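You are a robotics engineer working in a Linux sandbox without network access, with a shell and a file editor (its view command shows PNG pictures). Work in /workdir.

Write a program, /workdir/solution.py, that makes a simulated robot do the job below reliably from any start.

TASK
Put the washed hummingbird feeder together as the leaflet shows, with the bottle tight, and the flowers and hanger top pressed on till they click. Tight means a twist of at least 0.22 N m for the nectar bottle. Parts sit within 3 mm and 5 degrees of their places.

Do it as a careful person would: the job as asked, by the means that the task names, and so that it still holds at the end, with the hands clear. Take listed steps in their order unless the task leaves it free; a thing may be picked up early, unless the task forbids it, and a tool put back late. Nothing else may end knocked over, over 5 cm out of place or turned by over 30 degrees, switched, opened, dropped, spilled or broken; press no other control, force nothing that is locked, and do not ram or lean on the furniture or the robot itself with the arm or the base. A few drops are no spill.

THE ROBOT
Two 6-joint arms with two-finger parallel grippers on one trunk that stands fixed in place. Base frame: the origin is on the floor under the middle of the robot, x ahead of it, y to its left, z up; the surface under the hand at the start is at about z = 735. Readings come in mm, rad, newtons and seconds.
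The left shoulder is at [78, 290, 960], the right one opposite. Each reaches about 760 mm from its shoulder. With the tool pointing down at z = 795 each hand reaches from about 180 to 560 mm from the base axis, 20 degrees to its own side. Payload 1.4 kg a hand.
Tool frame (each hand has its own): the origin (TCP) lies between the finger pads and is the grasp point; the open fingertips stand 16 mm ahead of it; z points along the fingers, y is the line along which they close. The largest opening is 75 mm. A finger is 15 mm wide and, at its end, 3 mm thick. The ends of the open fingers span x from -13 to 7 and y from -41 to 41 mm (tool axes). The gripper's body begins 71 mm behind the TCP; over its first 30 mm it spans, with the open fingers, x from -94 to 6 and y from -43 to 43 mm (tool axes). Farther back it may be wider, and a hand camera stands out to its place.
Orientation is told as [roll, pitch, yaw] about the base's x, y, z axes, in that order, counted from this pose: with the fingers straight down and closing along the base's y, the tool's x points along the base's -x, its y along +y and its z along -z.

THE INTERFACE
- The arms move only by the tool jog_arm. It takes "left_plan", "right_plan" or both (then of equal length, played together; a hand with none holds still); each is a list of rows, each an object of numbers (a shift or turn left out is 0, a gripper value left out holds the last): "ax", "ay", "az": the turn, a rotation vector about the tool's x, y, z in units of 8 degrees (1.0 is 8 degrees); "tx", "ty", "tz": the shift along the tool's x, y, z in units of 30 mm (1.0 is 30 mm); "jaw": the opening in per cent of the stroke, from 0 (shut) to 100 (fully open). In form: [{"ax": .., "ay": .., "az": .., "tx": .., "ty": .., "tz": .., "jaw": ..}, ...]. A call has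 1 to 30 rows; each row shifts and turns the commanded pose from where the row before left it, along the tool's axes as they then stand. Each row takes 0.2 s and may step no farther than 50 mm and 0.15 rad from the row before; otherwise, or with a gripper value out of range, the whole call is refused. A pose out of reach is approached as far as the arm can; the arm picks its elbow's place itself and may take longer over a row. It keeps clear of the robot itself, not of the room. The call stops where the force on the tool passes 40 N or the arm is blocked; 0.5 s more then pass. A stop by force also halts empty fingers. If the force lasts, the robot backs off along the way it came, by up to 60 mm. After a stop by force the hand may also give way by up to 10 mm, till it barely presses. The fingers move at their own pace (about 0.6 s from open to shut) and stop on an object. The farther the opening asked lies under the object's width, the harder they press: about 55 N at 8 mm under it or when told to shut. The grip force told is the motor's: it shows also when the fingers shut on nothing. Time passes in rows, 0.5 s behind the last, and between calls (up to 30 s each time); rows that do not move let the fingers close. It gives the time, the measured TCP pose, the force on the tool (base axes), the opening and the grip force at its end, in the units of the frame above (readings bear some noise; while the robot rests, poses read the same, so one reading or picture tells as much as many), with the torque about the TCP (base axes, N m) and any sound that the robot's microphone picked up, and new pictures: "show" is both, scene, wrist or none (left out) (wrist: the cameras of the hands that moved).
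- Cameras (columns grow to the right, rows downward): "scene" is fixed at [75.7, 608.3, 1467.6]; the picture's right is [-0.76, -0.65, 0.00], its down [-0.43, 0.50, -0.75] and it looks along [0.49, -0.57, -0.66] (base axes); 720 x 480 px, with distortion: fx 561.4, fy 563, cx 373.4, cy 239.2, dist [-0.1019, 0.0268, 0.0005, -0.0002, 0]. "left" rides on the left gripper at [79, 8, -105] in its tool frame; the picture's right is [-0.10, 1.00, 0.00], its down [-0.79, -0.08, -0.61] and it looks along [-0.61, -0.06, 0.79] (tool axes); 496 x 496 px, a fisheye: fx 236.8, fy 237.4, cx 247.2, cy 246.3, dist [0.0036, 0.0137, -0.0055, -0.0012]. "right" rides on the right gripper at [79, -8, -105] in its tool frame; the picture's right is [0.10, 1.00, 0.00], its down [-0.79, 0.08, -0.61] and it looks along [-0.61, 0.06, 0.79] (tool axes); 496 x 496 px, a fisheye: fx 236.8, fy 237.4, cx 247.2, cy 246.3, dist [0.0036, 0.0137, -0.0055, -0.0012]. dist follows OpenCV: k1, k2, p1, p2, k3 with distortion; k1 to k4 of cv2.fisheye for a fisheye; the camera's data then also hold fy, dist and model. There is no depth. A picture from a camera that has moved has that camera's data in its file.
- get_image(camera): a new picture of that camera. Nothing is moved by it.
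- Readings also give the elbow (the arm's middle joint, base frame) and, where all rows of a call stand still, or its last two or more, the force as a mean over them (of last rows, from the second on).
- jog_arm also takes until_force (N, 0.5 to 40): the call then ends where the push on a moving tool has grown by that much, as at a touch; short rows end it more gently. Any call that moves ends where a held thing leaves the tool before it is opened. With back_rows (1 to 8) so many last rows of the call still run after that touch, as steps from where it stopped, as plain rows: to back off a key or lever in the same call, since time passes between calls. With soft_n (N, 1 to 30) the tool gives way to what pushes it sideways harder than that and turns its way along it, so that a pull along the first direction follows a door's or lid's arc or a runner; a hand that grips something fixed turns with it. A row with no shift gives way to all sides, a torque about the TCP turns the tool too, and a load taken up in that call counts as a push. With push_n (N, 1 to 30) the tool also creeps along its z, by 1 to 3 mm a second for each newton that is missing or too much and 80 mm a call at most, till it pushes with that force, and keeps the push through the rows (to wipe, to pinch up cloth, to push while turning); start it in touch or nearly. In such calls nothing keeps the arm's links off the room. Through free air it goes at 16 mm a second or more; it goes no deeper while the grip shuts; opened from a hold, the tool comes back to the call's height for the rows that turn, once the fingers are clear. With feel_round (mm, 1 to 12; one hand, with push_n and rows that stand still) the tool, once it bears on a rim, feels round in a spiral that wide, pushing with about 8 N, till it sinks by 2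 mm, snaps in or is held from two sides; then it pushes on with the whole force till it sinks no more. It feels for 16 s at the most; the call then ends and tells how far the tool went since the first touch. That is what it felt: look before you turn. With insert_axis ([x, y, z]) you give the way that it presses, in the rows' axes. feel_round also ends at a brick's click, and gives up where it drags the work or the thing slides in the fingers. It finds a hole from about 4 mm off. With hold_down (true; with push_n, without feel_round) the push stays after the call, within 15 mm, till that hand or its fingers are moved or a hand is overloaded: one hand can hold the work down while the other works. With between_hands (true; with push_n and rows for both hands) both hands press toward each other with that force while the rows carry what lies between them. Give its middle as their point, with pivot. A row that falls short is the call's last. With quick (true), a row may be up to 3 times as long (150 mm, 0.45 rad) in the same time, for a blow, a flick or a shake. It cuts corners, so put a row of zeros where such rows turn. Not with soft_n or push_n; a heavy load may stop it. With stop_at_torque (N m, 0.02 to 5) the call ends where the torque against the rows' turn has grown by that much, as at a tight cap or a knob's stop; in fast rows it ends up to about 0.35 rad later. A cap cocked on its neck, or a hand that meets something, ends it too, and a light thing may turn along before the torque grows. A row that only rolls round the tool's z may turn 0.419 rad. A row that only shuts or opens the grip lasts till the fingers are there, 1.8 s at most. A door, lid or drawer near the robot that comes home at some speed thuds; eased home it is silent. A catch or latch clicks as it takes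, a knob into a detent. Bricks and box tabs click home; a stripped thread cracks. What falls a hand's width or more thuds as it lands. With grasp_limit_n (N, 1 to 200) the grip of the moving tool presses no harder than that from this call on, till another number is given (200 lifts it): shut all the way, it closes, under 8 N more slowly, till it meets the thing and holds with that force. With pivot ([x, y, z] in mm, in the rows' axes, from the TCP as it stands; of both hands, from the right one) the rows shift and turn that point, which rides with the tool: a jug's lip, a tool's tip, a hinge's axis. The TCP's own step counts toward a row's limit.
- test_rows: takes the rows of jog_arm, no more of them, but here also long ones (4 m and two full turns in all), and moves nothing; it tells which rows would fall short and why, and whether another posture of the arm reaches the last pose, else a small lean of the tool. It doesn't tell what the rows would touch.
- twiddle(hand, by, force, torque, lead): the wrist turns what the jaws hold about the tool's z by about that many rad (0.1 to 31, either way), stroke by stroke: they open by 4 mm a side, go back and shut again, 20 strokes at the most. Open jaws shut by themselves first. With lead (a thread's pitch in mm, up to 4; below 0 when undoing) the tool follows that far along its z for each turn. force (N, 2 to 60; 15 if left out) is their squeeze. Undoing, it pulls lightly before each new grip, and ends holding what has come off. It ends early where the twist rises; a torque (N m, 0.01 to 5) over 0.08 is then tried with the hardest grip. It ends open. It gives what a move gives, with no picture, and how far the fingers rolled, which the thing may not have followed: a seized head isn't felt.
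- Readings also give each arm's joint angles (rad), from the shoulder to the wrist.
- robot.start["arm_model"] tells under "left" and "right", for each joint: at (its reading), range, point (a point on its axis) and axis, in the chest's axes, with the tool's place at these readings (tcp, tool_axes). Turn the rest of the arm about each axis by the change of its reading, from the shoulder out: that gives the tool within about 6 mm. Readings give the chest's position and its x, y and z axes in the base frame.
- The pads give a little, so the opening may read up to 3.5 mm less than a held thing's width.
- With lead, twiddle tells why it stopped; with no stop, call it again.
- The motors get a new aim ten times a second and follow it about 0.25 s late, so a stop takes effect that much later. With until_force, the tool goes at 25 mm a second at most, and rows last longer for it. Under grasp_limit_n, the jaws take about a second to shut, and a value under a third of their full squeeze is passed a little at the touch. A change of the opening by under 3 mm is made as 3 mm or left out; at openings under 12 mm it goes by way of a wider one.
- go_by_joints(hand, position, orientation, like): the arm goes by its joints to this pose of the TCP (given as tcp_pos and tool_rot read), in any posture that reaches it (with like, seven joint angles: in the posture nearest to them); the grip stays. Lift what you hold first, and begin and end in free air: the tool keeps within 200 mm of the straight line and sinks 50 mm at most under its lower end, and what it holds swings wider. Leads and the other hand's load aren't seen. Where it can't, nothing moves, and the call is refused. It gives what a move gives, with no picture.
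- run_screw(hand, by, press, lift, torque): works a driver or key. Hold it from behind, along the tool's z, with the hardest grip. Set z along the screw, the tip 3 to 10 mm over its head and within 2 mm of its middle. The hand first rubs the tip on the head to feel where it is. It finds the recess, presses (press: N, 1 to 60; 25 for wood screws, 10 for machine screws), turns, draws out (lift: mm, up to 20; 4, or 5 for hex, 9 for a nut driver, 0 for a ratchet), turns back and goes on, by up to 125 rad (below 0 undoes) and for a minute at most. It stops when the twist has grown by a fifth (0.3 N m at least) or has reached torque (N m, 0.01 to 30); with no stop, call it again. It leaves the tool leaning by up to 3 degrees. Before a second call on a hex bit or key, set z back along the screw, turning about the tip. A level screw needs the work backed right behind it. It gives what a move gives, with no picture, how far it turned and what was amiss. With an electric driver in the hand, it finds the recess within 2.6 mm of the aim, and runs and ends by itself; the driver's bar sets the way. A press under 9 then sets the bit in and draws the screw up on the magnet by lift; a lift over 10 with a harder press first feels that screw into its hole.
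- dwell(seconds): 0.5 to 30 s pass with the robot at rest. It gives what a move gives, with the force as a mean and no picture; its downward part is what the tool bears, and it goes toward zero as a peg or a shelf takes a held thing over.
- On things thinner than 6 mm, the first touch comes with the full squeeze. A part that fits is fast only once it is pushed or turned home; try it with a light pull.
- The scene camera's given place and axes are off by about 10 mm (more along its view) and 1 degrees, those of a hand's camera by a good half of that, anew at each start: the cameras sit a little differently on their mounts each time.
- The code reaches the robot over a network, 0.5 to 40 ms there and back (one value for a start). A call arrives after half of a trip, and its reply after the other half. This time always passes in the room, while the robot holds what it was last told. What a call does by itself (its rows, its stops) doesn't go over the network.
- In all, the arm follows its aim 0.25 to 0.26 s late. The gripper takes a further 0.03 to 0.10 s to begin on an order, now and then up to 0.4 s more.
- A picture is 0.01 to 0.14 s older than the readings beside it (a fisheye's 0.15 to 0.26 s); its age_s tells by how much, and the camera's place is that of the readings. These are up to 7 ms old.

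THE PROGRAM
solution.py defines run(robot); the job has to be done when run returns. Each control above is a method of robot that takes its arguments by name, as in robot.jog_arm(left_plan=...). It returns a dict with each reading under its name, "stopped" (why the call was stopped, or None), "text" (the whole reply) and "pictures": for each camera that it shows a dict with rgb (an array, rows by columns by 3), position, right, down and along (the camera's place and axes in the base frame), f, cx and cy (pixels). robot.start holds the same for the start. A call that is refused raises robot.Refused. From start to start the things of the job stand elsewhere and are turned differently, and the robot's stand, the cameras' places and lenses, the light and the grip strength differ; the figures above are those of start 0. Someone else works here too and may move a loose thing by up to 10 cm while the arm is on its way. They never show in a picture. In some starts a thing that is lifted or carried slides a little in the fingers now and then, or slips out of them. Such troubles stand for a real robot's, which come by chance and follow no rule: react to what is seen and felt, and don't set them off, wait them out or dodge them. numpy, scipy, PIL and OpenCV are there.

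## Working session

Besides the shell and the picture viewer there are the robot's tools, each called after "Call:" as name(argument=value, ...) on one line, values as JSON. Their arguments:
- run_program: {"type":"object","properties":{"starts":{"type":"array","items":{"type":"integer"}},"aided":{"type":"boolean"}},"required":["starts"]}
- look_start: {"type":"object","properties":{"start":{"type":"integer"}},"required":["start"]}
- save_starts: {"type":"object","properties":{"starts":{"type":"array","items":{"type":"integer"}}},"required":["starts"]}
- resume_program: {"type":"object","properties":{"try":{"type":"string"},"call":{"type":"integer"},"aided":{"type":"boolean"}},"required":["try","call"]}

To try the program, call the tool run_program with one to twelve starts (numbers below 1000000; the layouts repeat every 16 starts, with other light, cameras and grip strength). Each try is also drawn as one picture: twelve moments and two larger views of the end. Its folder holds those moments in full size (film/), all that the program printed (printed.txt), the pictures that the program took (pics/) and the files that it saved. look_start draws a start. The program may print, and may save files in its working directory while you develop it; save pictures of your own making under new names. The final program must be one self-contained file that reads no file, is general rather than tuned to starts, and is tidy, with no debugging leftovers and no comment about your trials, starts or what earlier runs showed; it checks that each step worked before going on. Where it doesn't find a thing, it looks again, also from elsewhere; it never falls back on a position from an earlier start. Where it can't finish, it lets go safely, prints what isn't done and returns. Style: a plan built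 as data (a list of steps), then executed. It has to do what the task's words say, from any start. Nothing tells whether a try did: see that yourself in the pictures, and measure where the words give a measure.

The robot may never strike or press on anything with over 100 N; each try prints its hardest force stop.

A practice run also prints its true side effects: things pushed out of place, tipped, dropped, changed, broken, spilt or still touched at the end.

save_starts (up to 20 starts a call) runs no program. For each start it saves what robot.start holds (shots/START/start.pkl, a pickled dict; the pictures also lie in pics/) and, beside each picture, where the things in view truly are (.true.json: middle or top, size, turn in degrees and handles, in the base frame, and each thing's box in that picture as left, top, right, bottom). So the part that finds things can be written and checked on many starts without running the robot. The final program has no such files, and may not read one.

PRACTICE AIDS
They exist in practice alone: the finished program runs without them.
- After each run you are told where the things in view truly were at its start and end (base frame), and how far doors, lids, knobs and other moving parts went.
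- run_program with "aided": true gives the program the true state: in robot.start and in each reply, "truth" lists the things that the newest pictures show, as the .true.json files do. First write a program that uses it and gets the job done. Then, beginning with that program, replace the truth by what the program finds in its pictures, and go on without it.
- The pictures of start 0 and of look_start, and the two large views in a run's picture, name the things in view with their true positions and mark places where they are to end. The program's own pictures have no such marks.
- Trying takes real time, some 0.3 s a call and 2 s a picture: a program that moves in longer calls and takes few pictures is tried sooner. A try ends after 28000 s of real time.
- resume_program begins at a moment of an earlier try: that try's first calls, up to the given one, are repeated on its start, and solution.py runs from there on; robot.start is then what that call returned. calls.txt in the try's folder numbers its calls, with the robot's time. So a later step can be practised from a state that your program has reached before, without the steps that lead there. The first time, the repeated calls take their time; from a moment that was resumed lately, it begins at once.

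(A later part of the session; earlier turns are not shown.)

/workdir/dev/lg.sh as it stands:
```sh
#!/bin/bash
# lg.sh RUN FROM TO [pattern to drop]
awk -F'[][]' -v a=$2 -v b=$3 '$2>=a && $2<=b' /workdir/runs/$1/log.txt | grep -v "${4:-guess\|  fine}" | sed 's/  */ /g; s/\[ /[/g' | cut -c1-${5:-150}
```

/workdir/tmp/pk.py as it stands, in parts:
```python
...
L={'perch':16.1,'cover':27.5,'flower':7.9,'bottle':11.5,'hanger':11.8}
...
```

```bash
cd /workdir; export OMP_NUM_THREADS=1 OPENBLAS_NUM_THREADS=1; python3 tmp/hp.py; cat tmp/ht2.py; cat tmp/hg.py; dev/lg.sh 056_start90 1290 1337 "guess\|follow"
```

```text
055_start68 1437 z 30.6 score 1.00 21 bias [-0.2  0.4] cor [-0.   0.4] left [-0.2  0. ]
055_start69 1153 z 30.6 score 1.04 26 bias [0.1 1. ] cor [-0.1  0.7] left [0.2 0.3]
055_start73 1195 z 29.8 score 0.00 0 bias [0.1 1.4] cor [0. 0.] left [0.1 1.4]
055_start78 1016 z 23.6 score 1.03 12 bias [-1.1  0.1] cor [-0.3  0. ] left [-0.8  0.1]
055_start80 1105 z 32.0 score 1.03 31 bias [ 0.5 -0.1] cor [ 0.  -0.1] left [ 0.5 -0. ]
055_start81 1118 z 31.9 score 0.00 0 bias [ 0.2 -0. ] cor [0. 0.] left [ 0.2 -0. ]
055_start82 1216 z 27.5 score 0.99 24 bias [ 0.4 -0.2] cor [-0.1 -0.6] left [0.5 0.3]
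056_start84 1365 z 25.9 score 0.00 0 bias [-0.3  0.5] cor [0. 0.] left [-0.3  0.5]
056_start85 1186 z 35.3 score 1.02 37 bias [-0.2 -0. ] cor [-0.1 -0.1] left [-0.1  0.1]
056_start86 1219 z 31.2 score 1.04 26 bias [-0.4  0.1] cor [ 0.  -0.4] left [-0.4  0.5]
056_start87 1221 z 30.8 score 1.02 33 bias [-0.6 -1.1] cor [ 0.1 -0.8] left [-0.7 -0.3]
056_start88 1086 z 20.6 score 0.00 0 bias [0. 0.] cor [0. 0.] left [0. 0.]
056_start89 1243 z 31.1 score 0.00 0 bias [-0.2  0.4] cor [0. 0.] left [-0.2  0.4]
056_start90 1303 z 24.5 score 1.02 32 bias [ 0.5 -0.5] cor [-0.2 -0.1] left [ 0.7 -0.4]
056_start90 1367 z 34.3 score 1.01 40 bias [-2.4 -0.5] cor [-2.  -0.3] left [-0.4 -0.2]
056_start90 1432 z 31.9 score 0.97 39 bias [-2.2 -1.2] cor [-2.2 -0.3] left [ 0.1 -0.9]
056_start90 1492 z 33.4 score 1.03 18 bias [0.5 0.3] cor [-0.1  0.6] left [ 0.6 -0.3]
056_start91 1197 z 25.5 score 1.04 27 bias [ 2.  -0.2] cor [ 0.1 -0.2] left [ 1.9 -0.1]
056_start92 1101 z 25.7 score 1.00 21 bias [-0.2  0.4] cor [-0.  -0.3] left [-0.2  0.7]
056_start93 1376 z 23.4 score 0.00 0 bias [-0.4  0.3] cor [0. 0.] left [-0.4  0.3]
056_start95 1322 z 35.6 score 0.00 0 bias [0.1 0.3] cor [0. 0.] left [0.1 0.3]
import sys; sys.path[:0]=['/workdir/dev/src','/workdir/dev']
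from k_job import *
import pickle,devlog,dbg
E=pickle.load(open('tmp/hb.pkl','rb')); sh=SHAPES['hanger']
X_=[x for ep in E for x in (ep[0],ep[min(2,len(ep)-1)]) if x['h']['tilt']<=1]
D=np.arange(-8,8.1,2)
for x in X_[::2]+[x for x in X_[1::2] if x['run'][-2:] in('90','91')]:
    d=x['d']; v=View(d['picture'],d['pose'],d['white']); v.screens.append((make_hand(round(d['width'])),d['hand'],1.0))
    T=frame(about(2,rad(x['h']['yaw'])),(x['bottle']@shift(0,0,122))[:3,3]+x['e'])
    T=best_fit([v],sh,T,spread(1,(.1,.1,10)),3).pose
    s=T[:3,3]-d['pose'][:3,3]; u=unit(s); lat=unit(np.cross(Z,s))
    F=[best_fit([v],sh,shift(k*u)@T,spread((1.5,1.5,.15),2,swing(Z,u))+spread(0,(0,0,12),T),3) for k in D]
    print(x['run'][-2:],x['c'],np.array([100*f.score for f in F]).round().astype(int),np.array([lat@gap(T,f.pose)[:3] for f in F]),np.array([angle(f.pose[:3,2],Z) for f in F]).round().astype(int), 'y',(inv(d['hand'])@F[int(np.argmax([f.score for f in F]))].pose)[1,3].round(1))
import pickle,numpy as np,re,sys
np.set_printoptions(precision=1,suppress=True,linewidth=200)
for run in sys.argv[1:]:
    kind=None; eps=[]
    for l in open(f'runs/{run}/log.txt'):
        c=int(l[1:l.index(']')]) if l.startswith('[') else 0
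        m=re.search(r'leg (\w+)',l)
        if m: kind=m.group(1)
        m=re.search(r'enter (\d+) (\d) \[([^\]]*)\] \[([^\]]*)\]',l)
        if m and kind=='hanger':
            if m.group(1)=='0': eps.append((c,[]))
            g=np.array(m.group(3).split(),float); F=np.array(m.group(4).split(),float)
            d=pickle.load(open(f'runs/{run}/p{c:04d}.pkl','rb')); tr={t['name']:t for t in d['truth']}
            if 'hanger top' not in tr or 'nectar bottle' not in tr: continue
            h,b=tr['hanger top'],tr['nectar bottle']; e=np.subtract(h['centre'],b['centre'])-(0,0,77)
            s=d['hand'][:3,3]-d['pose'][:3,3]; u=s[:2]/np.linalg.norm(s[:2]); B=np.array([u,[-u[1],u[0]]])
            eps[-1][1].append(np.r_[int(m.group(2)),B@g[:2],g[2],B@e[:2],e[2],F[2],h['tilt'],b['tilt'],d['arm']=='left',np.degrees(np.arctan2(np.linalg.norm(s[:2]),-s[2]))])
    for c,r in eps:
        r=np.array(r); t=r[r[:,0]==1]; n=r[r[:,0]==0]
        f=lambda a:(a[:,1:4]-a[:,4:7]).mean(0) if len(a) else None
        print(run,c,'L' if r[0,10] else 'R','sight',round(r[0,11]),'n',len(n),len(t),'bel-true hover',f(n),'try',f(t),'last true',r[-1,4:7])
        if len(sys.argv)==2: print(r[:,:10])
[1293] at [2.2 1.9 0.2 -0.2 -0.1 0.1]
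[1297] at [0.1 1. 0.2 0. -0. -0. ]
[1298] width 55.00 55
[1299] width 54.30 55
[1303] feeder 0.49 2140 [-0.6 2.2 -0.1 -0.2 -0.3 0.1]
[1303] fine 0.42 267 [0.4 -0.4 -0.2 0.4 0.5 -0. ]
[1303] enter 0 0 [-2.1 -1.2 24.5 -0.5 1. 0. ] [1.2 0.8 -0.4]
[1305] feeder 0.51 2026 [0.7 -0.5 -0.1 -0.2 -0.6 -0.1]
[1305] fine 0.43 257 [0.3 -0.7 -0.2 0.2 0.4 0. ]
[1305] enter 1 0 [-1.8 2.8 18.3 0.4 2.2 -0. ] [0.2 0.3 -0.5]
[1307] feeder 0.49 2042 [-0.8 0.6 0.5 -0.3 -0.4 0. ]
[1307] fine 0.40 249 [0.5 -0.6 -0.4 0.2 0.4 -0.1]
[1307] enter 2 0 [-1. 0.9 14.6 0.7 2.3 -0. ] [-1.2 0.5 -0.6]
[1309] feeder 0.50 2035 [-0.6 0.4 0.1 -0.1 -0.4 0.1]
[1309] fine 0.40 258 [0.6 -0.6 -0.3 0.2 0.5 -0.1]
[1309] enter 3 0 [1.6 -1.4 18.4 0.4 2.1 -0. ] [-0.2 0.9 -0.1]
[1311] feeder 0.51 2055 [-0.6 1.1 0.8 -0.2 -0.3 0.1]
[1311] fine 0.42 251 [0.6 -0.6 -0.5 0.2 0.3 -0.1]
[1311] enter 4 0 [0.5 -1.6 15. 0.6 2. -0. ] [0.4 0.4 0. ]
[1313] feeder 0.49 1938 [2.3 2.5 -0.1 -0.1 -0.5 0.2]
[1313] fine 0.37 244 [0.6 -0.7 -0.2 0.1 0.3 -0. ]
[1313] enter 10 1 [2. 0.9 10.3 1.7 1.5 -0. ] [0.4 1.1 2.4]
[1315] feeder 0.50 2031 [0.6 1.3 0.4 -0. 0.2 0.1]
[1315] fine 0.38 240 [0.5 -0.6 -0.5 0.1 0.4 -0. ]
[1315] enter 11 1 [-1.8 -1. 9.9 1.4 1.2 -0. ] [-0.3 -0.6 2.6]
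[1317] feeder 0.49 2055 [0.8 0.2 -0.5 0.1 -0. 0.1]
[1317] fine 0.36 240 [0.6 -0.5 -0.4 0. 0.3 -0. ]
[1317] enter 12 1 [-1.8 -1.7 10.1 1.3 1.5 -0. ] [0.3 0.5 1.3]
[1319] feeder 0.50 2009 [-0.2 0.3 0.1 -0.2 -0.1 -0.1]
[1319] fine 0.38 243 [0.7 -0.8 -0.4 0.2 0.3 0. ]
[1319] enter 13 1 [0.6 0.2 9.5 1.4 1.8 -0. ] [0.4 -0.7 1.1]
[1321] feeder 0.50 1969 [2.1 0.9 0.1 0.1 0. 0.2]
[1321] fine 0.39 240 [0.7 -0.5 -0.4 0.1 0.3 -0. ]
[1321] enter 14 1 [0.7 0. 8.9 1.3 0.9 -0. ] [0.7 -0.6 0.8]
[1323] feeder 0.51 2079 [0.6 0.2 -0. 0. -0.1 0.1]
[1323] fine 0.39 240 [0.7 -0.6 -0.5 0.1 0.3 0. ]
[1323] enter 15 1 [-2.6 -1.3 10.1 1.2 1.8 -0. ] [-0.3 1. 2. ]
[1325] feeder 0.50 2045 [0.5 0.2 -0.2 -0. 0.1 -0.1]
[1325] fine 0.39 242 [0.6 -0.6 -0.4 0.1 0.3 0. ]
[1325] enter 16 1 [-1.7 -0.3 10.2 1.3 1.7 -0. ] [-0.7 -0.2 1.4]
[1327] feeder 0.49 2007 [-0.3 0.5 0.2 0.2 -0. 0.1]
[1327] fine 0.40 240 [0.4 -0.3 -0.4 0. 0.3 -0. ]
[1327] enter 17 1 [0.4 0.8 9. 1.2 1.5 0. ] [0.4 -0.1 0.9]
[1329] feeder 0.48 2042 [0.9 0.3 0.1 -0.2 -0. -0.1]
[1329] fine 0.37 240 [0.6 -0.5 -0.5 0.1 0.4 -0. ]
[1329] enter 18 1 [-1.3 -0.9 10. 1.3 1.7 -0. ] [-0.5 -0.2 1. ]
[1331] feeder 0.49 2092 [0.5 0.2 -0.1 0.1 -0.1 0.1]
[1331] fine 0.36 240 [0.8 -0.5 -0.5 0. 0.2 -0. ]
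[1331] enter 19 1 [-0.8 -2.8 10.2 0.8 1.8 -0. ] [0.1 0.2 2.7]
[1333] feeder 0.50 1992 [-0. 0.2 -0. -0.1 0.1 -0. ]
[1333] fine 0.43 244 [0.8 -0.6 -0.5 0.1 0.4 -0.1]
[1333] enter 20 1 [-2.6 0.1 11.8 -0.4 4.2 -0. ] [-0.1 -0.3 1.5]
[1335] feeder 0.49 1859 [-0.5 0.5 0.7 -0. -0.4 -0.1]
[1335] fine 0.39 246 [0.5 -0.5 -0.3 0.1 0.3 -0. ]
[1335] enter 21 1 [2.3 -0.9 11.6 -0.2 -0.6 0. ] [0. -0.2 2.2]
[1337] feeder 0.48 1871 [0.6 1.3 -0.1 -0.1 -0. -0. ]
[1337] fine 0.36 244 [0.8 -0.6 -0.3 0.2 0.4 -0. ]
[1337] enter 22 1 [-0.1 -2.4 10.9 0.2 -0.6 0. ] [-0.6 1. 2.1]
[1337] MISHAP the hanger pushes the feeder along
[1337] ==== STEP click the hanger top onto the bottle t 2333.30 cpu 400 wall 2954
```

```bash
cd /workdir; grep -n "def screen" -A14 dev/src/g_find.py; grep -n "def spread" -A10 dev/src/a_geom.py; grep -n "hover" dev/src/f_plan.py; cat dev/res.sh; cat dev/stub.py; grep -n "def resting_place" -A16 dev/src/f_plan.py
```

```text
52:def screen(view, world, *sought):
53-    """Lets everything known, but for the parts sought, stand in the way of the view."""
54-    view.screens[1:] = [(LEAFLET, world.mat, 0)] + [(p.shape, p.pose, 0.5) for p in world.parts if p not in sought]
55-
56-
57-def paint(view, shape, pose, margin=0):
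58-    """The pixels that a shape's opaque solids cover."""
59-    mask = np.zeros(view.rgb.shape[:2], np.uint8)
60-    for solid, colour in zip(shape.solids, shape.colours):
61-        if colour != CLEAR:
62-            outline = cv2.convexHull(np.rint(view.project(apply(pose, solid.corners)) * 8).astype(np.int32))
63-            cv2.fillConvexPoly(mask, outline, 1, shift=3)
64-    return grown(mask, margin)
65-
66-
89:def spread(mm, deg, R=None):
90-    """Covariance of a nudge, from its deviations along and about the axes R."""
91-    s = np.r_[np.broadcast_to(mm, 3), rad(np.broadcast_to(deg, 3))]
92-    B = np.kron(np.eye(2), np.eye(3) if R is None else R[:3, :3])
93-    return B @ np.diag(s ** 2) @ B.T
94-
95-
96-# ---------------------------------------------------------------------------
97-# Shapes: unions of convex solids, with the edges that show in a picture
98-# ---------------------------------------------------------------------------
99-
86:def rough_effort(arm, kind, poses, ground, hover=None):
89:    With hover, the hand comes straight down from that height."""
98:    cost[n, g] = strain(arm, tools) + 0.3 * strain(arm, backed(tools) if hover is None else shift(Z * hover) @ tools)
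102:def effort(world, arm, kind, poses, ignore, hover=None):
104:    options, cost = grips(kind), rough_effort(arm, kind, poses, TABLE_TOP, hover)[0]
156:def plan_leg(world, arms, part, goals=(), hover=LIFT, shake=0.0):
167:    puts = {arm: effort(world, arm, kind, ends, world.carried(part), hover) + slant(kind) for arm in arms}
#!/bin/bash
# res.sh RUN CALL NCALLS -> solution.py that resumes there
cat > /workdir/solution.py <<EOT
import sys,traceback,io,contextlib; sys.path[:0]=['/workdir/dev/src','/workdir/dev']
import k_job, devlog
def run(robot):
    devlog.S['stop']=lambda w,name: w.shake>2.3 or devlog.S['calls']>$2+$3
    world=devlog.restore(robot,'$1',$2); out=io.StringIO()
    try:
        with contextlib.redirect_stdout(out): k_job.execute(world); k_job.withdraw(world)
    except devlog.Stop: print('STOPPED')
    except Exception as e:
        devlog.log('CRASH',traceback.format_exc()); print('CRASH',repr(e)[:100])
    print(len(out.getvalue().splitlines()),'mishaps')
EOT
import sys,traceback,io,contextlib; sys.path[:0]=['/workdir/dev/src','/workdir/dev']
import k_job, devlog
def run(robot):
    devlog.S['stop']=lambda w,name: w.shake>2.3 or devlog.S['calls']>LIMIT
    out=io.StringIO()
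    try:
        with contextlib.redirect_stdout(out): k_job.run(devlog.Spy(robot))
    except devlog.Stop: print('STOPPED')
    except Exception as e:
        devlog.log('CRASH',traceback.format_exc()); print('CRASH',repr(e)[:100])
    print(len(out.getvalue().splitlines()),'mishaps;',[l[10:30] for l in out.getvalue().splitlines() if l.startswith('Not done')][:1])
LIMIT=2200
255:def resting_place(world, arm):
256-    """The best pose in which to set the held part down, with the grip as it is."""
257-    part = arm.held
258-    if part in world.feeder:
259-        poses = world.site @ frame(about(2, rad(np.arange(0, 360, 15)))) @ inv(world.dish.pose) @ part.pose
260-        costs = np.zeros(len(poses))
261-    else:
262-        poses, costs = stops(world, part)[:2]
263-        poses, costs = np.concatenate([spins(part.kind, pose) for pose in poses]), np.repeat(costs, TURNS[part.kind])
264-    tools, points = poses @ inv(arm.in_hand), hand_skin(round(arm.width + SLACK))
265-    lowest = (tools[:, 2, :3] @ points[ConvexHull(points).vertices].T).min(1) + tools[:, 2, 3]
266-    drops = np.maximum(world.ground(poses[:, :3, 3]) + 2 - lowest, 0)  # where the hand meets the ground first
267-    tools = shift(drops[:, None] * Z) @ tools
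268-    costs = costs + drops + strain(arm, tools) + strain(arm, shift(Z * 20) @ tools)
269-    for k in np.argsort(costs)[:3000]:
270-        if costs[k] < np.inf and world.room(tools[k:k + 1], points, world.carried(part))[0] > 1:
271-            return shift(drops[k] * Z) @ poses[k]
```

```bash
cd /workdir; cat dev/src/f_plan.py
```

```text
from g_find import *  # dev
# ---------------------------------------------------------------------------
# Choosing grips and ways
# ---------------------------------------------------------------------------

# Where a part can be pinched: the middle, the width, the closing axis (None: any level one),
# how far the fingertips may pass the middle, and the cost of that pinch.
Pinch = namedtuple("Pinch", "middle width axis depths cost")
PINCHES = {
    "dish": [Pinch(42 * Z, 21.8, None, (10, 14), 0), Pinch(47.5 * Z, 21.8, None, (2, 3.5), 4)],
    "perch": [Pinch(8.5 * Z, 15.9, Y, (2, 3.5, 5), 0), Pinch(10.5 * Z, 15.9, X, (1.5, 3), 1.5), Pinch(7.5 * Z, 15, Z, (2, 5), 1),
              Pinch((29.1, 0, 3.4), 37.4, Y, (1.5,), 4), *(Pinch((29.1, y, 3.4), 6.8, X, (1.5,), 5) for y in (12, -12))],
    "cover": [Pinch(17 * Z, 38, None, (1, 2.5, 4), 0)],
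    "flower": [Pinch(14 * Z, 28.3, None, (3, 5, 7), 0), Pinch(3 * Z, 17.4, None, (2, 3.5, 5), 0.5),
               Pinch(-5 * Z, 17.4, None, (8, 9.5, 11), 0.5)],
    "bottle": [Pinch(98 * Z, 55, None, (10, 16), 0), Pinch(72 * Z, 55, None, (10, 16), 0.3)],
    "hanger": [Pinch(4.5 * Z, 55, None, (0, 1, 2.5), 0)],
}
# How a part can be let go on flat ground: axis and angle of its tilt, the tilt that it falls to, the cost.
DROPS = {
    "perch": [(Y, 0, 0, 0), (Y, -20, 0, 1), (Y, 20, 0, 1), (X, -20, 0, 1), (X, 20, 0, 1), (Y, -90, -90, 1), (Y, -110, -90, 2)],
    "cover": [(Y, 0, 0, 0)],
    "flower": [(Y, 0, 0, 0), (Y, 65, 65, 0.5), (Y, 90, 65, 1), (Y, 98, 65, 1.5), (Y, 105, 65, 3)],
    "bottle": [(Y, 0, 0, 1), (Y, 90, 90, 1)],
    "hanger": [(Y, 0, 0, 0), (Y, 30, 0, 1), (Y, 55, 0, 2)],
}
PAD = Solid(np.vstack([box((back, 6), (-50, 50), (z,)) for z, back, _ in FINGER[:4]]))  # what the shutting fingers sweep
Grips = namedtuple("Grips", "poses widths costs")
Leg = namedtuple("Leg", "cost arm pick put width goal")  # tool poses; goal is None where the part is set down on the way
SLACK = 14  # how much wider than a part the fingers open
LIFT = 30.0
REGRIP = 3.0  # the cost of setting a part down on the way
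SITE_RADIUS = 122.0
TURNS = {**FOLD, "dish": 1}  # like positions that are as good as each other


@lru_cache(None)
def grips(kind):
    """Tool poses in the part's frame, but for those that its symmetry repeats.

    A grip costs less the farther the hand may be off before the pads miss their hold or meet a wider piece."""
    shape, rows = SHAPES[kind], []
    for pinch in PINCHES[kind]:
        axes = about(2, rad(np.arange(0, 360 / TURNS[kind], 15))) @ Y if pinch.axis is None else [pinch.axis, -pinch.axis]
        for y, depth in itertools.product(axes, pinch.depths):
            z = -Z if abs(y[2]) < 0.5 else X
            R = np.c_[np.cross(y, z), y, z] @ about(1, rad(np.arange(0, 360, 5)))
            poses = frame(R, pinch.middle - R @ [1 - 0.5 * depth, 0, TIP - depth])
            hand = apply(poses, hand_skin(int(pinch.width) + 5))
            core = pinch.middle + np.outer(np.arange(-20, 20, 0.5), Z)
            core = core[shape.distance(core + y * (pinch.width / 2 - 1.6)) < 0]
            margins = [-PAD.distance(apply(inv(poses), core)).min(1)]
            margins += [s.distance(hand).min(1) for s in shape.solids if abs((s.corners - pinch.middle) @ y).max() > pinch.width / 2 + 3]
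            margin = np.min(margins, axis=0)
            good = (shape.distance(hand).min(1) > 1) & (margin > 1.2)
            good[good] = make_hand(int(pinch.width) + 5).distance(apply(inv(poses[good]), part_skin(kind))).min(1) > 0
            rows += [(T, pinch.width, pinch.cost + 5 / m - 1) for T, m in zip(poses[good], margin[good].clip(max=5))]
    return Grips(*map(np.array, zip(*rows)))


def spins(kind, pose):
    """The poses that look like this one; for a round part, one of them has its y axis level."""
    first = np.arctan2(pose[2, 1], pose[2, 0]) if kind in ROUND else 0
    return pose @ frame(about(2, first + 2 * np.pi * np.arange(TURNS[kind]) / TURNS[kind]))


def strain(arm, poses):
    """What it costs the arm to be near its limits; infinite beyond them."""
    q = inverse(shift(-arm.root - arm.flaws[12:]) @ poses) - arm.flaws[:6]
    free = np.minimum(q - LOWEST, HIGHEST - q).min(-1)
    free[free > 0.05] = arm.leeway(q[free > 0.05])
    cost = 12 * np.maximum(0.3 - free, 0) + 3 * np.maximum(1.0 - q[..., 2], 0) ** 2 + 0.3 * q[..., 4] ** 2 + 0.05 * q[..., 5] ** 2
    return np.where(free > 0.05, cost, np.inf)


def crowding(room):
    """What it costs the hand to have so little room; infinite where it has none."""
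    return np.where(room > 1.2, 0.3 * np.maximum(4 - room, 0) + 0.04 * np.maximum(12 - room, 0), np.inf)


def backed(poses, by=LIFT):
    """Where a hand comes from to reach these poses."""
    return shift(by * unit(Z - poses[..., :3, 2])) @ poses


def rough_effort(arm, kind, poses, ground, hover=None):
    """For each pose of a part on bare ground and each grip, the arm's strain and the hand's height over the ground.

    With hover, the hand comes straight down from that height."""
    options = grips(kind)
    heights = np.einsum("ni,gij->ngj", poses[:, 2], options.poses)
    room = np.zeros(heights.shape[:2])
    for width in np.unique(options.widths):
        points, g = hand_skin(int(width + SLACK)), options.widths == width
        room[:, g] = (heights[:, g, :3] @ points[ConvexHull(points).vertices].T).min(-1) + heights[:, g, 3] - np.reshape(ground, (-1, 1))
    n, g = np.nonzero(room > 1.2)
    tools, cost = poses[n] @ options.poses[g], np.full(room.shape, np.inf)
    cost[n, g] = strain(arm, tools) + 0.3 * strain(arm, backed(tools) if hover is None else shift(Z * hover) @ tools)
    return cost, room


def effort(world, arm, kind, poses, ignore, hover=None):
    """What it costs to have the hand on a part amid everything else, for each of its poses and each grip."""
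    options, cost = grips(kind), rough_effort(arm, kind, poses, TABLE_TOP, hover)[0]
    for back, slack, weight in ((0, SLACK, 1), (0, 3, 0), (12, SLACK, 0)):
        for width in np.unique(options.widths):
            pairs = np.argwhere((cost < np.inf) & (options.widths == width))
            for first in range(0, len(pairs), 200):
                n, g = pairs[first:first + 200].T
                room = world.room(backed(poses[n] @ options.poses[g], back), hand_skin(int(width + slack)), ignore, most=12)
                cost[n, g] += crowding(room if weight else np.where(room > 1.2, 12, 0))
    n, g = np.nonzero(cost < np.inf)
    if len(n):
        cost[n, g] += 2.5 * (world.room(poses[n] @ options.poses[g], GAZE, ignore, most=1) < 0)
    return cost


def elbow_room(world, part, p):
    """How far a part, with its middle over these points, is from the others and from the mat's edge."""
    room = abs(world.off_mat(p)) + 12
    for other in world.parts:
        if other is not part:
            room = np.minimum(room, norm((p - other.middle)[:, :2], axis=1) - other.shape.radius)
    return room - part.shape.radius


def free_spots(world, part):
    """Places to set a part down: between the arms, and near and far for each of them."""
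    p = np.mgrid[300:640:10, -440:441:10, :1].reshape(3, -1).T.astype(float)
    p[:, 2] = world.ground(p)
    aside = np.min([norm(p - T[:3, 3], axis=1) for T in (world.site, world.dish.pose)], axis=0) - SITE_RADIUS - part.shape.radius
    room = np.minimum(elbow_room(world, part, p), aside + 25)
    wishes = [(320, 0), (330, 240), (330, -240), (500, 270), (500, -270)]
    costs = [norm(p[:, :2] - wish, axis=1) + 3 * np.maximum(45 - room, 0) + 1e4 * ((room < 15) | (aside < 6)) for wish in wishes]
    return np.unique([p[cost.argmin()] for cost in costs if cost.min() < 1e4], axis=0)


def stops(world, part):
    """Ways to set a part down: its pose when let go, the cost, which rest it comes to, and whether that is the same."""
    kind, rows = part.kind, []
    for spot, (axis, tilt, rest, cost), yaw in itertools.product(free_spots(world, part), DROPS[kind], range(0, 360, 15)):
        for spin in (0, 180) if kind in ROUND and tilt else (0,):
            R = about(2, rad(yaw)) @ rot(axis * rad(tilt)) @ about(2, rad(spin))
            at = np.r_[-(R @ part.shape.middle)[:2], -(part.shape.corners @ R[2]).min()]
            rows.append((frame(R, spot + at), cost, (*spot, rest, yaw * (rest != 0 or kind not in ROUND)), tilt == rest))
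    poses, costs, rests, stays = map(np.array, zip(*rows))
    return poses, costs, np.unique(rests, axis=0, return_inverse=True)[1].ravel(), stays


def slant(kind):
    """What each grip's lean costs in fitting a part: a leaning hand sees its seat badly and is too soft to press."""
    lean = np.degrees(np.arccos(-grips(kind).poses[:, 2, 2].clip(-1, 1)))
    return 0.035 * lean + 0.5 * np.maximum(lean - 27, 0) * (kind not in ("dish", "bottle"))


def plan_leg(world, arms, part, goals=(), hover=LIFT, shake=0.0):
    """The first move on the cheapest way of a part to one of the goals; with no goals, to any free spot.

    shake varies the costs, so that another try takes another grip."""
    kind, options = part.kind, grips(part.kind)
    own = options.costs + shake * np.random.default_rng(int(1000 * shake)).random(len(options.costs))
    sources = spins(kind, part.pose)
    ends = np.array([pose for goal in goals for pose in spins(kind, goal)]).reshape(-1, 4, 4)
    picks = {arm: effort(world, arm, kind, sources, [part]) + own for arm in arms}
    if min(cost.min() for cost in picks.values()) == np.inf:
        return None
    puts = {arm: effort(world, arm, kind, ends, world.carried(part), hover) + slant(kind) for arm in arms}
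    exact = {arm: np.ones(len(ends), bool) for arm in arms}

    def cheapest():
        while True:
            totals = np.array([picks[arm].min(0) + puts[arm].min(0, initial=np.inf) for arm in arms])
            a, g = np.unravel_index(totals.argmin(), totals.shape)
            if totals[a, g] == np.inf:
                return None
            arm = arms[a]
            n = puts[arm][:, g].argmin()
            if exact[arm][n]:
                goal = n // TURNS[kind] if n < len(goals) * TURNS[kind] else None
                source, grip = sources[picks[arm][:, g].argmin()], options.poses[g]
                return Leg(totals[a, g], arm, source @ grip, ends[n] @ grip, options.widths[g], goal)
            puts[arm][n], exact[arm][n] = effort(world, arm, kind, ends[n:n + 1], [part])[0] + costs[n - len(ends)], True

    leg = cheapest()
    if part in world.feeder or (leg and leg.cost < 1.5 * REGRIP):
        return leg
    poses, costs, rests, stays = stops(world, part)
    there = {}
    for arm in arms:
        cost, room = rough_effort(arm, kind, poses, world.ground(poses[:, :3, 3]))
        there[arm] = cost + crowding(room)
    onward = np.full(rests.max() + 1, np.inf)  # the cost from each rest on
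    for _ in range(3):
        for arm in arms:
            finish = np.vstack([puts[arm], there[arm] + (costs + onward[rests])[:, None]]).min(0)
            np.minimum.at(onward, rests[stays], REGRIP + (there[arm][stays] + own + finish).min(1))
    costs = costs + (onward[rests] if len(goals) else 0)
    ends = np.concatenate([ends, poses])
    for arm in arms:
        puts[arm], exact[arm] = np.vstack([puts[arm], there[arm] + costs[:, None]]), np.r_[exact[arm], np.zeros(len(poses), bool)]
    return cheapest()


def drag_way(world, part):
    """Shifts, cell by cell, that take a part a stretch toward a free place within easy reach."""
    cell = 5.0
    p = part.middle + np.mgrid[-50:51, -70:71, :1].reshape(3, -1).T * cell
    p = p[world.ground(p) <= world.ground(part.middle)]
    room = np.minimum(elbow_room(world, part, p), LEAFLET.distance(apply(inv(world.mat), p)) - part.shape.radius)
    far = world.stretch(p)
    toll = 1 + 0.3 * np.maximum(22 - room, 0) + 0.1 * np.maximum(far - 690, 0)
    links = KDTree(p).sparse_distance_matrix(KDTree(p), 2.3 * cell).multiply(toll)
    start = norm(p - part.middle, axis=1).argmin()
    cost, before = dijkstra(links, indices=start, return_predecessors=True)
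    cost += 20 * (np.maximum(abs(far - 450) - 150, 0) + np.maximum(32 - room, 0) + np.maximum(25 - norm(p - p[start], axis=1), 0))
    way = [cost.argmin()]
    while way[0] != start:
        way.insert(0, before[way[0]])
    way = p[way] - p[start]
    return way[np.cumprod(norm(way, axis=1) < 80) > 0]


def hook(part, way):
    """Where a fingertip catches a part to drag it: amid what is highest on it, or behind that if it lies on its side."""
    p = apply(part.pose, part.shape.corners)
    top = p[p[:, 2] > p[:, 2].max() - 0.08 * part.shape.radius]
    behind = 0.4 * min(part.shape.radius, 25) * unit(way[:3].sum(0)) * (45 < part.tilt < 135)
    return np.r_[(top.min(0) + top.max(0))[:2] / 2, p[:, 2].max()] - behind


def plan_drag(world, part, way):
    """The arm, its pose with a corner of the shut fingertips at the part's hook, and the loose parts in its way or sight."""
    tips = box((-4.3, 6), (-2.5, 2.5), (TIP,))
    azimuth, lean, roll = rad(np.array(np.meshgrid(range(-20, 21, 10), np.arange(35, 63, 2.5), (-65, -55, -45, 45, 55, 65))).reshape(3, -1))
    others = [other for other in world.loose() if other is not part and norm(other.middle - part.middle) < 300]
    points, found = np.vstack([hand_skin(0), GAZE]), []
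    for arm in world.arms:
        R = upright(azimuth + np.arctan2(*(part.middle - arm.root)[1::-1]), lean, roll)
        p = apply(frame(R), tips)
        poses = frame(R, hook(part, way) - p[np.arange(len(p)), p[..., 2].argmin(1)])
        along = [shift(move - 4 * Z) @ poses for move in way[[0, len(way) // 2, -1]]]
        cost = strain(arm, shift(Z * 25) @ poses) + 3 * lean + 6 * abs(roll) + world.shake * world.rng.random(len(poses))
        cost += sum(strain(arm, T) + crowding(world.room(T, hand_skin(0), world.loose())) for T in along)
        for k in np.argsort(cost)[:60]:
            swept = np.vstack([apply(T[k], points) for T in along])
            blocking = [other for other in others if other.shape.distance(apply(inv(other.pose), swept)).min() < 4]
            found.append((cost[k] + 8 * len(blocking), arm, poses[k], blocking))
    cost, arm, pose, blocking = min(found, key=lambda option: option[0])
    log("drag", part.kind, part.middle, arm.name, cost, way[-1], angle(pose[:3, 2], -Z), pose[:3, 0], arm.joints(pose).round(2).tolist(), [b.kind for b in blocking])  # dev
    if cost == np.inf:
        raise Mishap(f"the {part.kind} is out of reach")
    return arm, pose, blocking


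def resting_place(world, arm):
    """The best pose in which to set the held part down, with the grip as it is."""
    part = arm.held
    if part in world.feeder:
        poses = world.site @ frame(about(2, rad(np.arange(0, 360, 15)))) @ inv(world.dish.pose) @ part.pose
        costs = np.zeros(len(poses))
    else:
        poses, costs = stops(world, part)[:2]
        poses, costs = np.concatenate([spins(part.kind, pose) for pose in poses]), np.repeat(costs, TURNS[part.kind])
    tools, points = poses @ inv(arm.in_hand), hand_skin(round(arm.width + SLACK))
    lowest = (tools[:, 2, :3] @ points[ConvexHull(points).vertices].T).min(1) + tools[:, 2, 3]
    drops = np.maximum(world.ground(poses[:, :3, 3]) + 2 - lowest, 0)  # where the hand meets the ground first
    tools = shift(drops[:, None] * Z) @ tools
    costs = costs + drops + strain(arm, tools) + strain(arm, shift(Z * 20) @ tools)
    for k in np.argsort(costs)[:3000]:
        if costs[k] < np.inf and world.room(tools[k:k + 1], points, world.carried(part))[0] > 1:
            return shift(drops[k] * Z) @ poses[k]
    raise Mishap(f"there is no place for the {part.kind}")


def raised(arm, q, rise, pull):
    """Joint angles for the hand higher up and nearer to the shoulder; where they are out of reach, the shoulder alone lifts it."""
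    T = arm.tool(q)
    straight = arm.joints(shift(Z * rise + pull * unit((arm.root - T[:3, 3]) * [1, 1, 0])) @ T)
    for p in (straight, q - np.eye(6)[1] * rise / 400):
        if rise > 0 and arm.leeway(p) > min(arm.leeway(q), 0.03) and p[2] > min(q[2], EASY_ELBOW) - 0.05:
            return p
    return q


def route(world, arm, goal):
    """Joint angles that take the hand, and what it holds, to the goal clear of everything."""
    ends, points, carried = np.array([arm.q, arm.joints(goal)]), hand_skin(round(arm.width)), []
    if arm.held:
        carried = world.carried(arm.held)
        points = np.vstack([points, *(apply(arm.in_hand @ inv(arm.held.pose) @ part.pose, part_skin(part.kind)) for part in carried)])
    tools = arm.tool(ends)
    rooms = world.room(tools, points, carried)
    lead = (tools[:, 2, 3] - tools[:, 2, 3].min()) * (rooms > 24)  # an end that is high and free needs less of a rise
    best, most = None, -np.inf
    for rise, pull in ((0, 0), (30, 0), (30, 20), (70, 10), (70, 50), (130, 30), (130, 90), (190, 120)):
        first, last = (raised(arm, q, rise - ahead, pull) for q, ahead in zip(ends, lead))
        legs = ((ends[0], first, 18), (first, last, 30), (last, ends[1], 18))
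        path = np.vstack([sweep(a, b, pace) for a, b, pace in legs if pace == 30 or (a != b).any()])
        checked = np.vstack([(np.vstack([arm.q, path[:-1]]) + path) / 2, path])
        poses = arm.tool(checked)
        need = np.min([room + 0.25 * norm(gap(T, poses) * [1, 1, 1, 100, 100, 100], axis=1) for room, T in zip(rooms, tools)], 0) - 3
        room = world.room(poses, points, carried)
        spare = (room - np.minimum(need, 22)).min()
        if spare > most and (room > np.minimum(need - 6, 6)).all() and arm.leeway(checked).min() > min(arm.leeway(ends[0]), 0) - 0.03:
            best, most = path, spare
        if most > 0:
            break
    if best is None:
        raise Mishap("there is no clear way")
    return best


def home(arm):
    return frame(DOWN, (240, 450 * arm.side, 975))


def is_home(arm):
    return norm(gap(arm.pose, home(arm))[:3]) < 40


def go(world, arm, goal):
    """Takes the hand to the goal, with the other one out of the way."""
    for each in sorted(world.arms, key=lambda each: each is arm):
        if each.adrift and world.room(each.pose[None], hand_skin(round(each.width)), [each.held])[0] > 10:
            each.anchor()
        if each is arm or not is_home(each):
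            each.travel(route(world, each, goal if each is arm else home(each)))
```

```bash
cd /workdir; cat tmp/pk.py; python3 tmp/pk.py 055 056; cat > tmp/pk2.py <<'E'
import re,sys,glob,numpy as np
np.set_printoptions(precision=1,suppress=True,linewidth=200)
R={}
for f in sorted(sum([glob.glob(f'runs/{r}_*/log.txt') for r in sys.argv[1:]],[])):
    kind=None; L=[l for l in open(f) if re.search(r'leg |enter|lower|press|seated|MISHAP|pulled',l)]
    for l,nx in zip(L,L[1:]):
        m=re.search(r'leg (\w+)',l)
        if m: kind=m.group(1)
        m=re.search(r'enter (\d+) 1 \[([^\]]*)\] \[([^\]]*)\]',l)
        if m:
            g=np.array(m.group(2).split(),float); F=np.array(m.group(3).split(),float)
            R.setdefault((kind,'enter' not in nx and 'MISHAP' not in nx),[]).append((g[2],F[2]))
for k,v in sorted(R.items()):
    v=np.array(v); print(k,len(v),'z',np.percentile(v[:,0],[0,10,25,50,75,90,100]),'F',np.percentile(v[:,1],[0,10,25,50,75,90,100]))
E
python3 tmp/pk2.py 055 056
```

```text
import re,sys,glob,numpy as np,collections
L={'perch':16.1,'cover':27.5,'flower':7.9,'bottle':11.5,'hanger':11.8}
eps=collections.defaultdict(list)
for f in sorted(sum((glob.glob(f'runs/{p}*/log.txt') for p in sys.argv[1:]),[])):
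    for l in open(f,errors='ignore'):
        m=re.search(r'\] leg (\w+)',l)
        if m: kind=m.group(1)
        m=re.search(r'^\[(\d+)\].*enter (\d+) (\d) \[([^\]]*)\] \[([^\]]*)\]',l)
        if m:
            if m.group(2)=='0': cur=dict(run=f[5:-8],c=m.group(1),r=[],ok=False); eps[kind].append(cur)
            if m.group(3)=='1': cur['r'].append(np.r_[np.array(m.group(4).split(),float),np.array(m.group(5).split(),float)])
        if 'seated' in l: cur['ok']=True
for k,E in eps.items():
    n=[len(e['r']) for e in E if e['ok']]
    R=np.array([r for e in E for r in e['r'][:len(e['r'])-e['ok']]]).reshape(-1,9)
    print(k,len(E),'pecks',np.bincount(n)[1:],'failed',[(e['run'][-2:],e['c'],len(e['r'])) for e in E if not e['ok']])
    if len(R): print('   misses',len(R),'F',np.percentile(R[:,8],[5,25,50,75]).round(1),'z-ledge',np.percentile(R[:,2]-L[k],[5,25,50,75,95]).round(1),'low&light',((R[:,8]<1.5)&(R[:,2]<L[k]-1)).sum())
perch 114 pecks [86 24  3  1] failed []
   misses 33 F [3.  4.3 5.4 5.9] z-ledge [-1.   0.5  1.3  1.9  2.8] low&light 1
cover 19 pecks [19] failed []
flower 118 pecks [47 39 17  5  3  2  0  1] failed [('68', '918', 14), ('84', '855', 3), ('85', '608', 5), ('93', '685', 8)]
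   misses 147 F [2.  3.2 4.  4.7] z-ledge [-1.6 -0.4  0.2  0.6  1.7] low&light 2
bottle 20 pecks [15  2  0  1] failed [('83', '793', 4), ('93', '940', 2)]
   misses 11 F [0.6 1.2 1.5 2.2] z-ledge [-3.8 -3.7 -1.4 -0.3  1.5] low&light 4
hanger 21 pecks [12  1  1  1  1  0  0  0  0  0  0  1  1] failed [('90', '1303', 13), ('90', '1367', 14), ('90', '1432', 14)]
   misses 74 F [0.7 1.7 2.2 2.7] z-ledge [-2.3 -1.5 -1.  -0.3  0.2] low&light 11
('bottle', False) 5 z [ 7.7  7.7  7.7  7.7  7.9 11.9 14.6] F [0.5 0.5 0.6 0.9 1.4 1.5 1.5]
('bottle', True) 24 z [ 6.4  7.8  9.   9.1  9.7 10.8 11.5] F [0.3 0.9 1.8 2.3 2.9 3.4 4.4]
('cover', True) 19 z [14.9 16.9 17.1 17.7 18.5 19.9 23.2] F [-1.6 -1.1 -0.8 -0.6 -0.4 -0.1  0.5]
('flower', False) 2 z [2.1 2.6 3.4 4.7 5.9 6.7 7.2] F [1.7 1.8 2.  2.2 2.5 2.7 2.8]
('flower', True) 259 z [ 0.5  1.3  1.7  7.   8.2  8.7 10.7] F [-0.6  1.6  2.3  3.2  4.2  4.9  6.3]
('hanger', False) 74 z [ 8.9  9.9 10.3 10.9 11.5 11.9 12.6] F [0.1 0.9 1.7 2.2 2.7 3.2 4. ]
('hanger', True) 18 z [0.9 1.  1.6 3.6 5.  5.7 8.5] F [-0.9 -0.8 -0.3  0.2  0.5  0.7  2.2]
('perch', False) 33 z [13.8 16.1 16.6 17.4 18.  18.8 19.1] F [1.3 3.5 4.3 5.4 5.9 6.5 7.4]
('perch', True) 114 z [1.7 4.6 5.5 6.  6.7 7.1 9.4] F [-1.2 -0.3  0.   0.3  0.6  0.8  1.6]
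```

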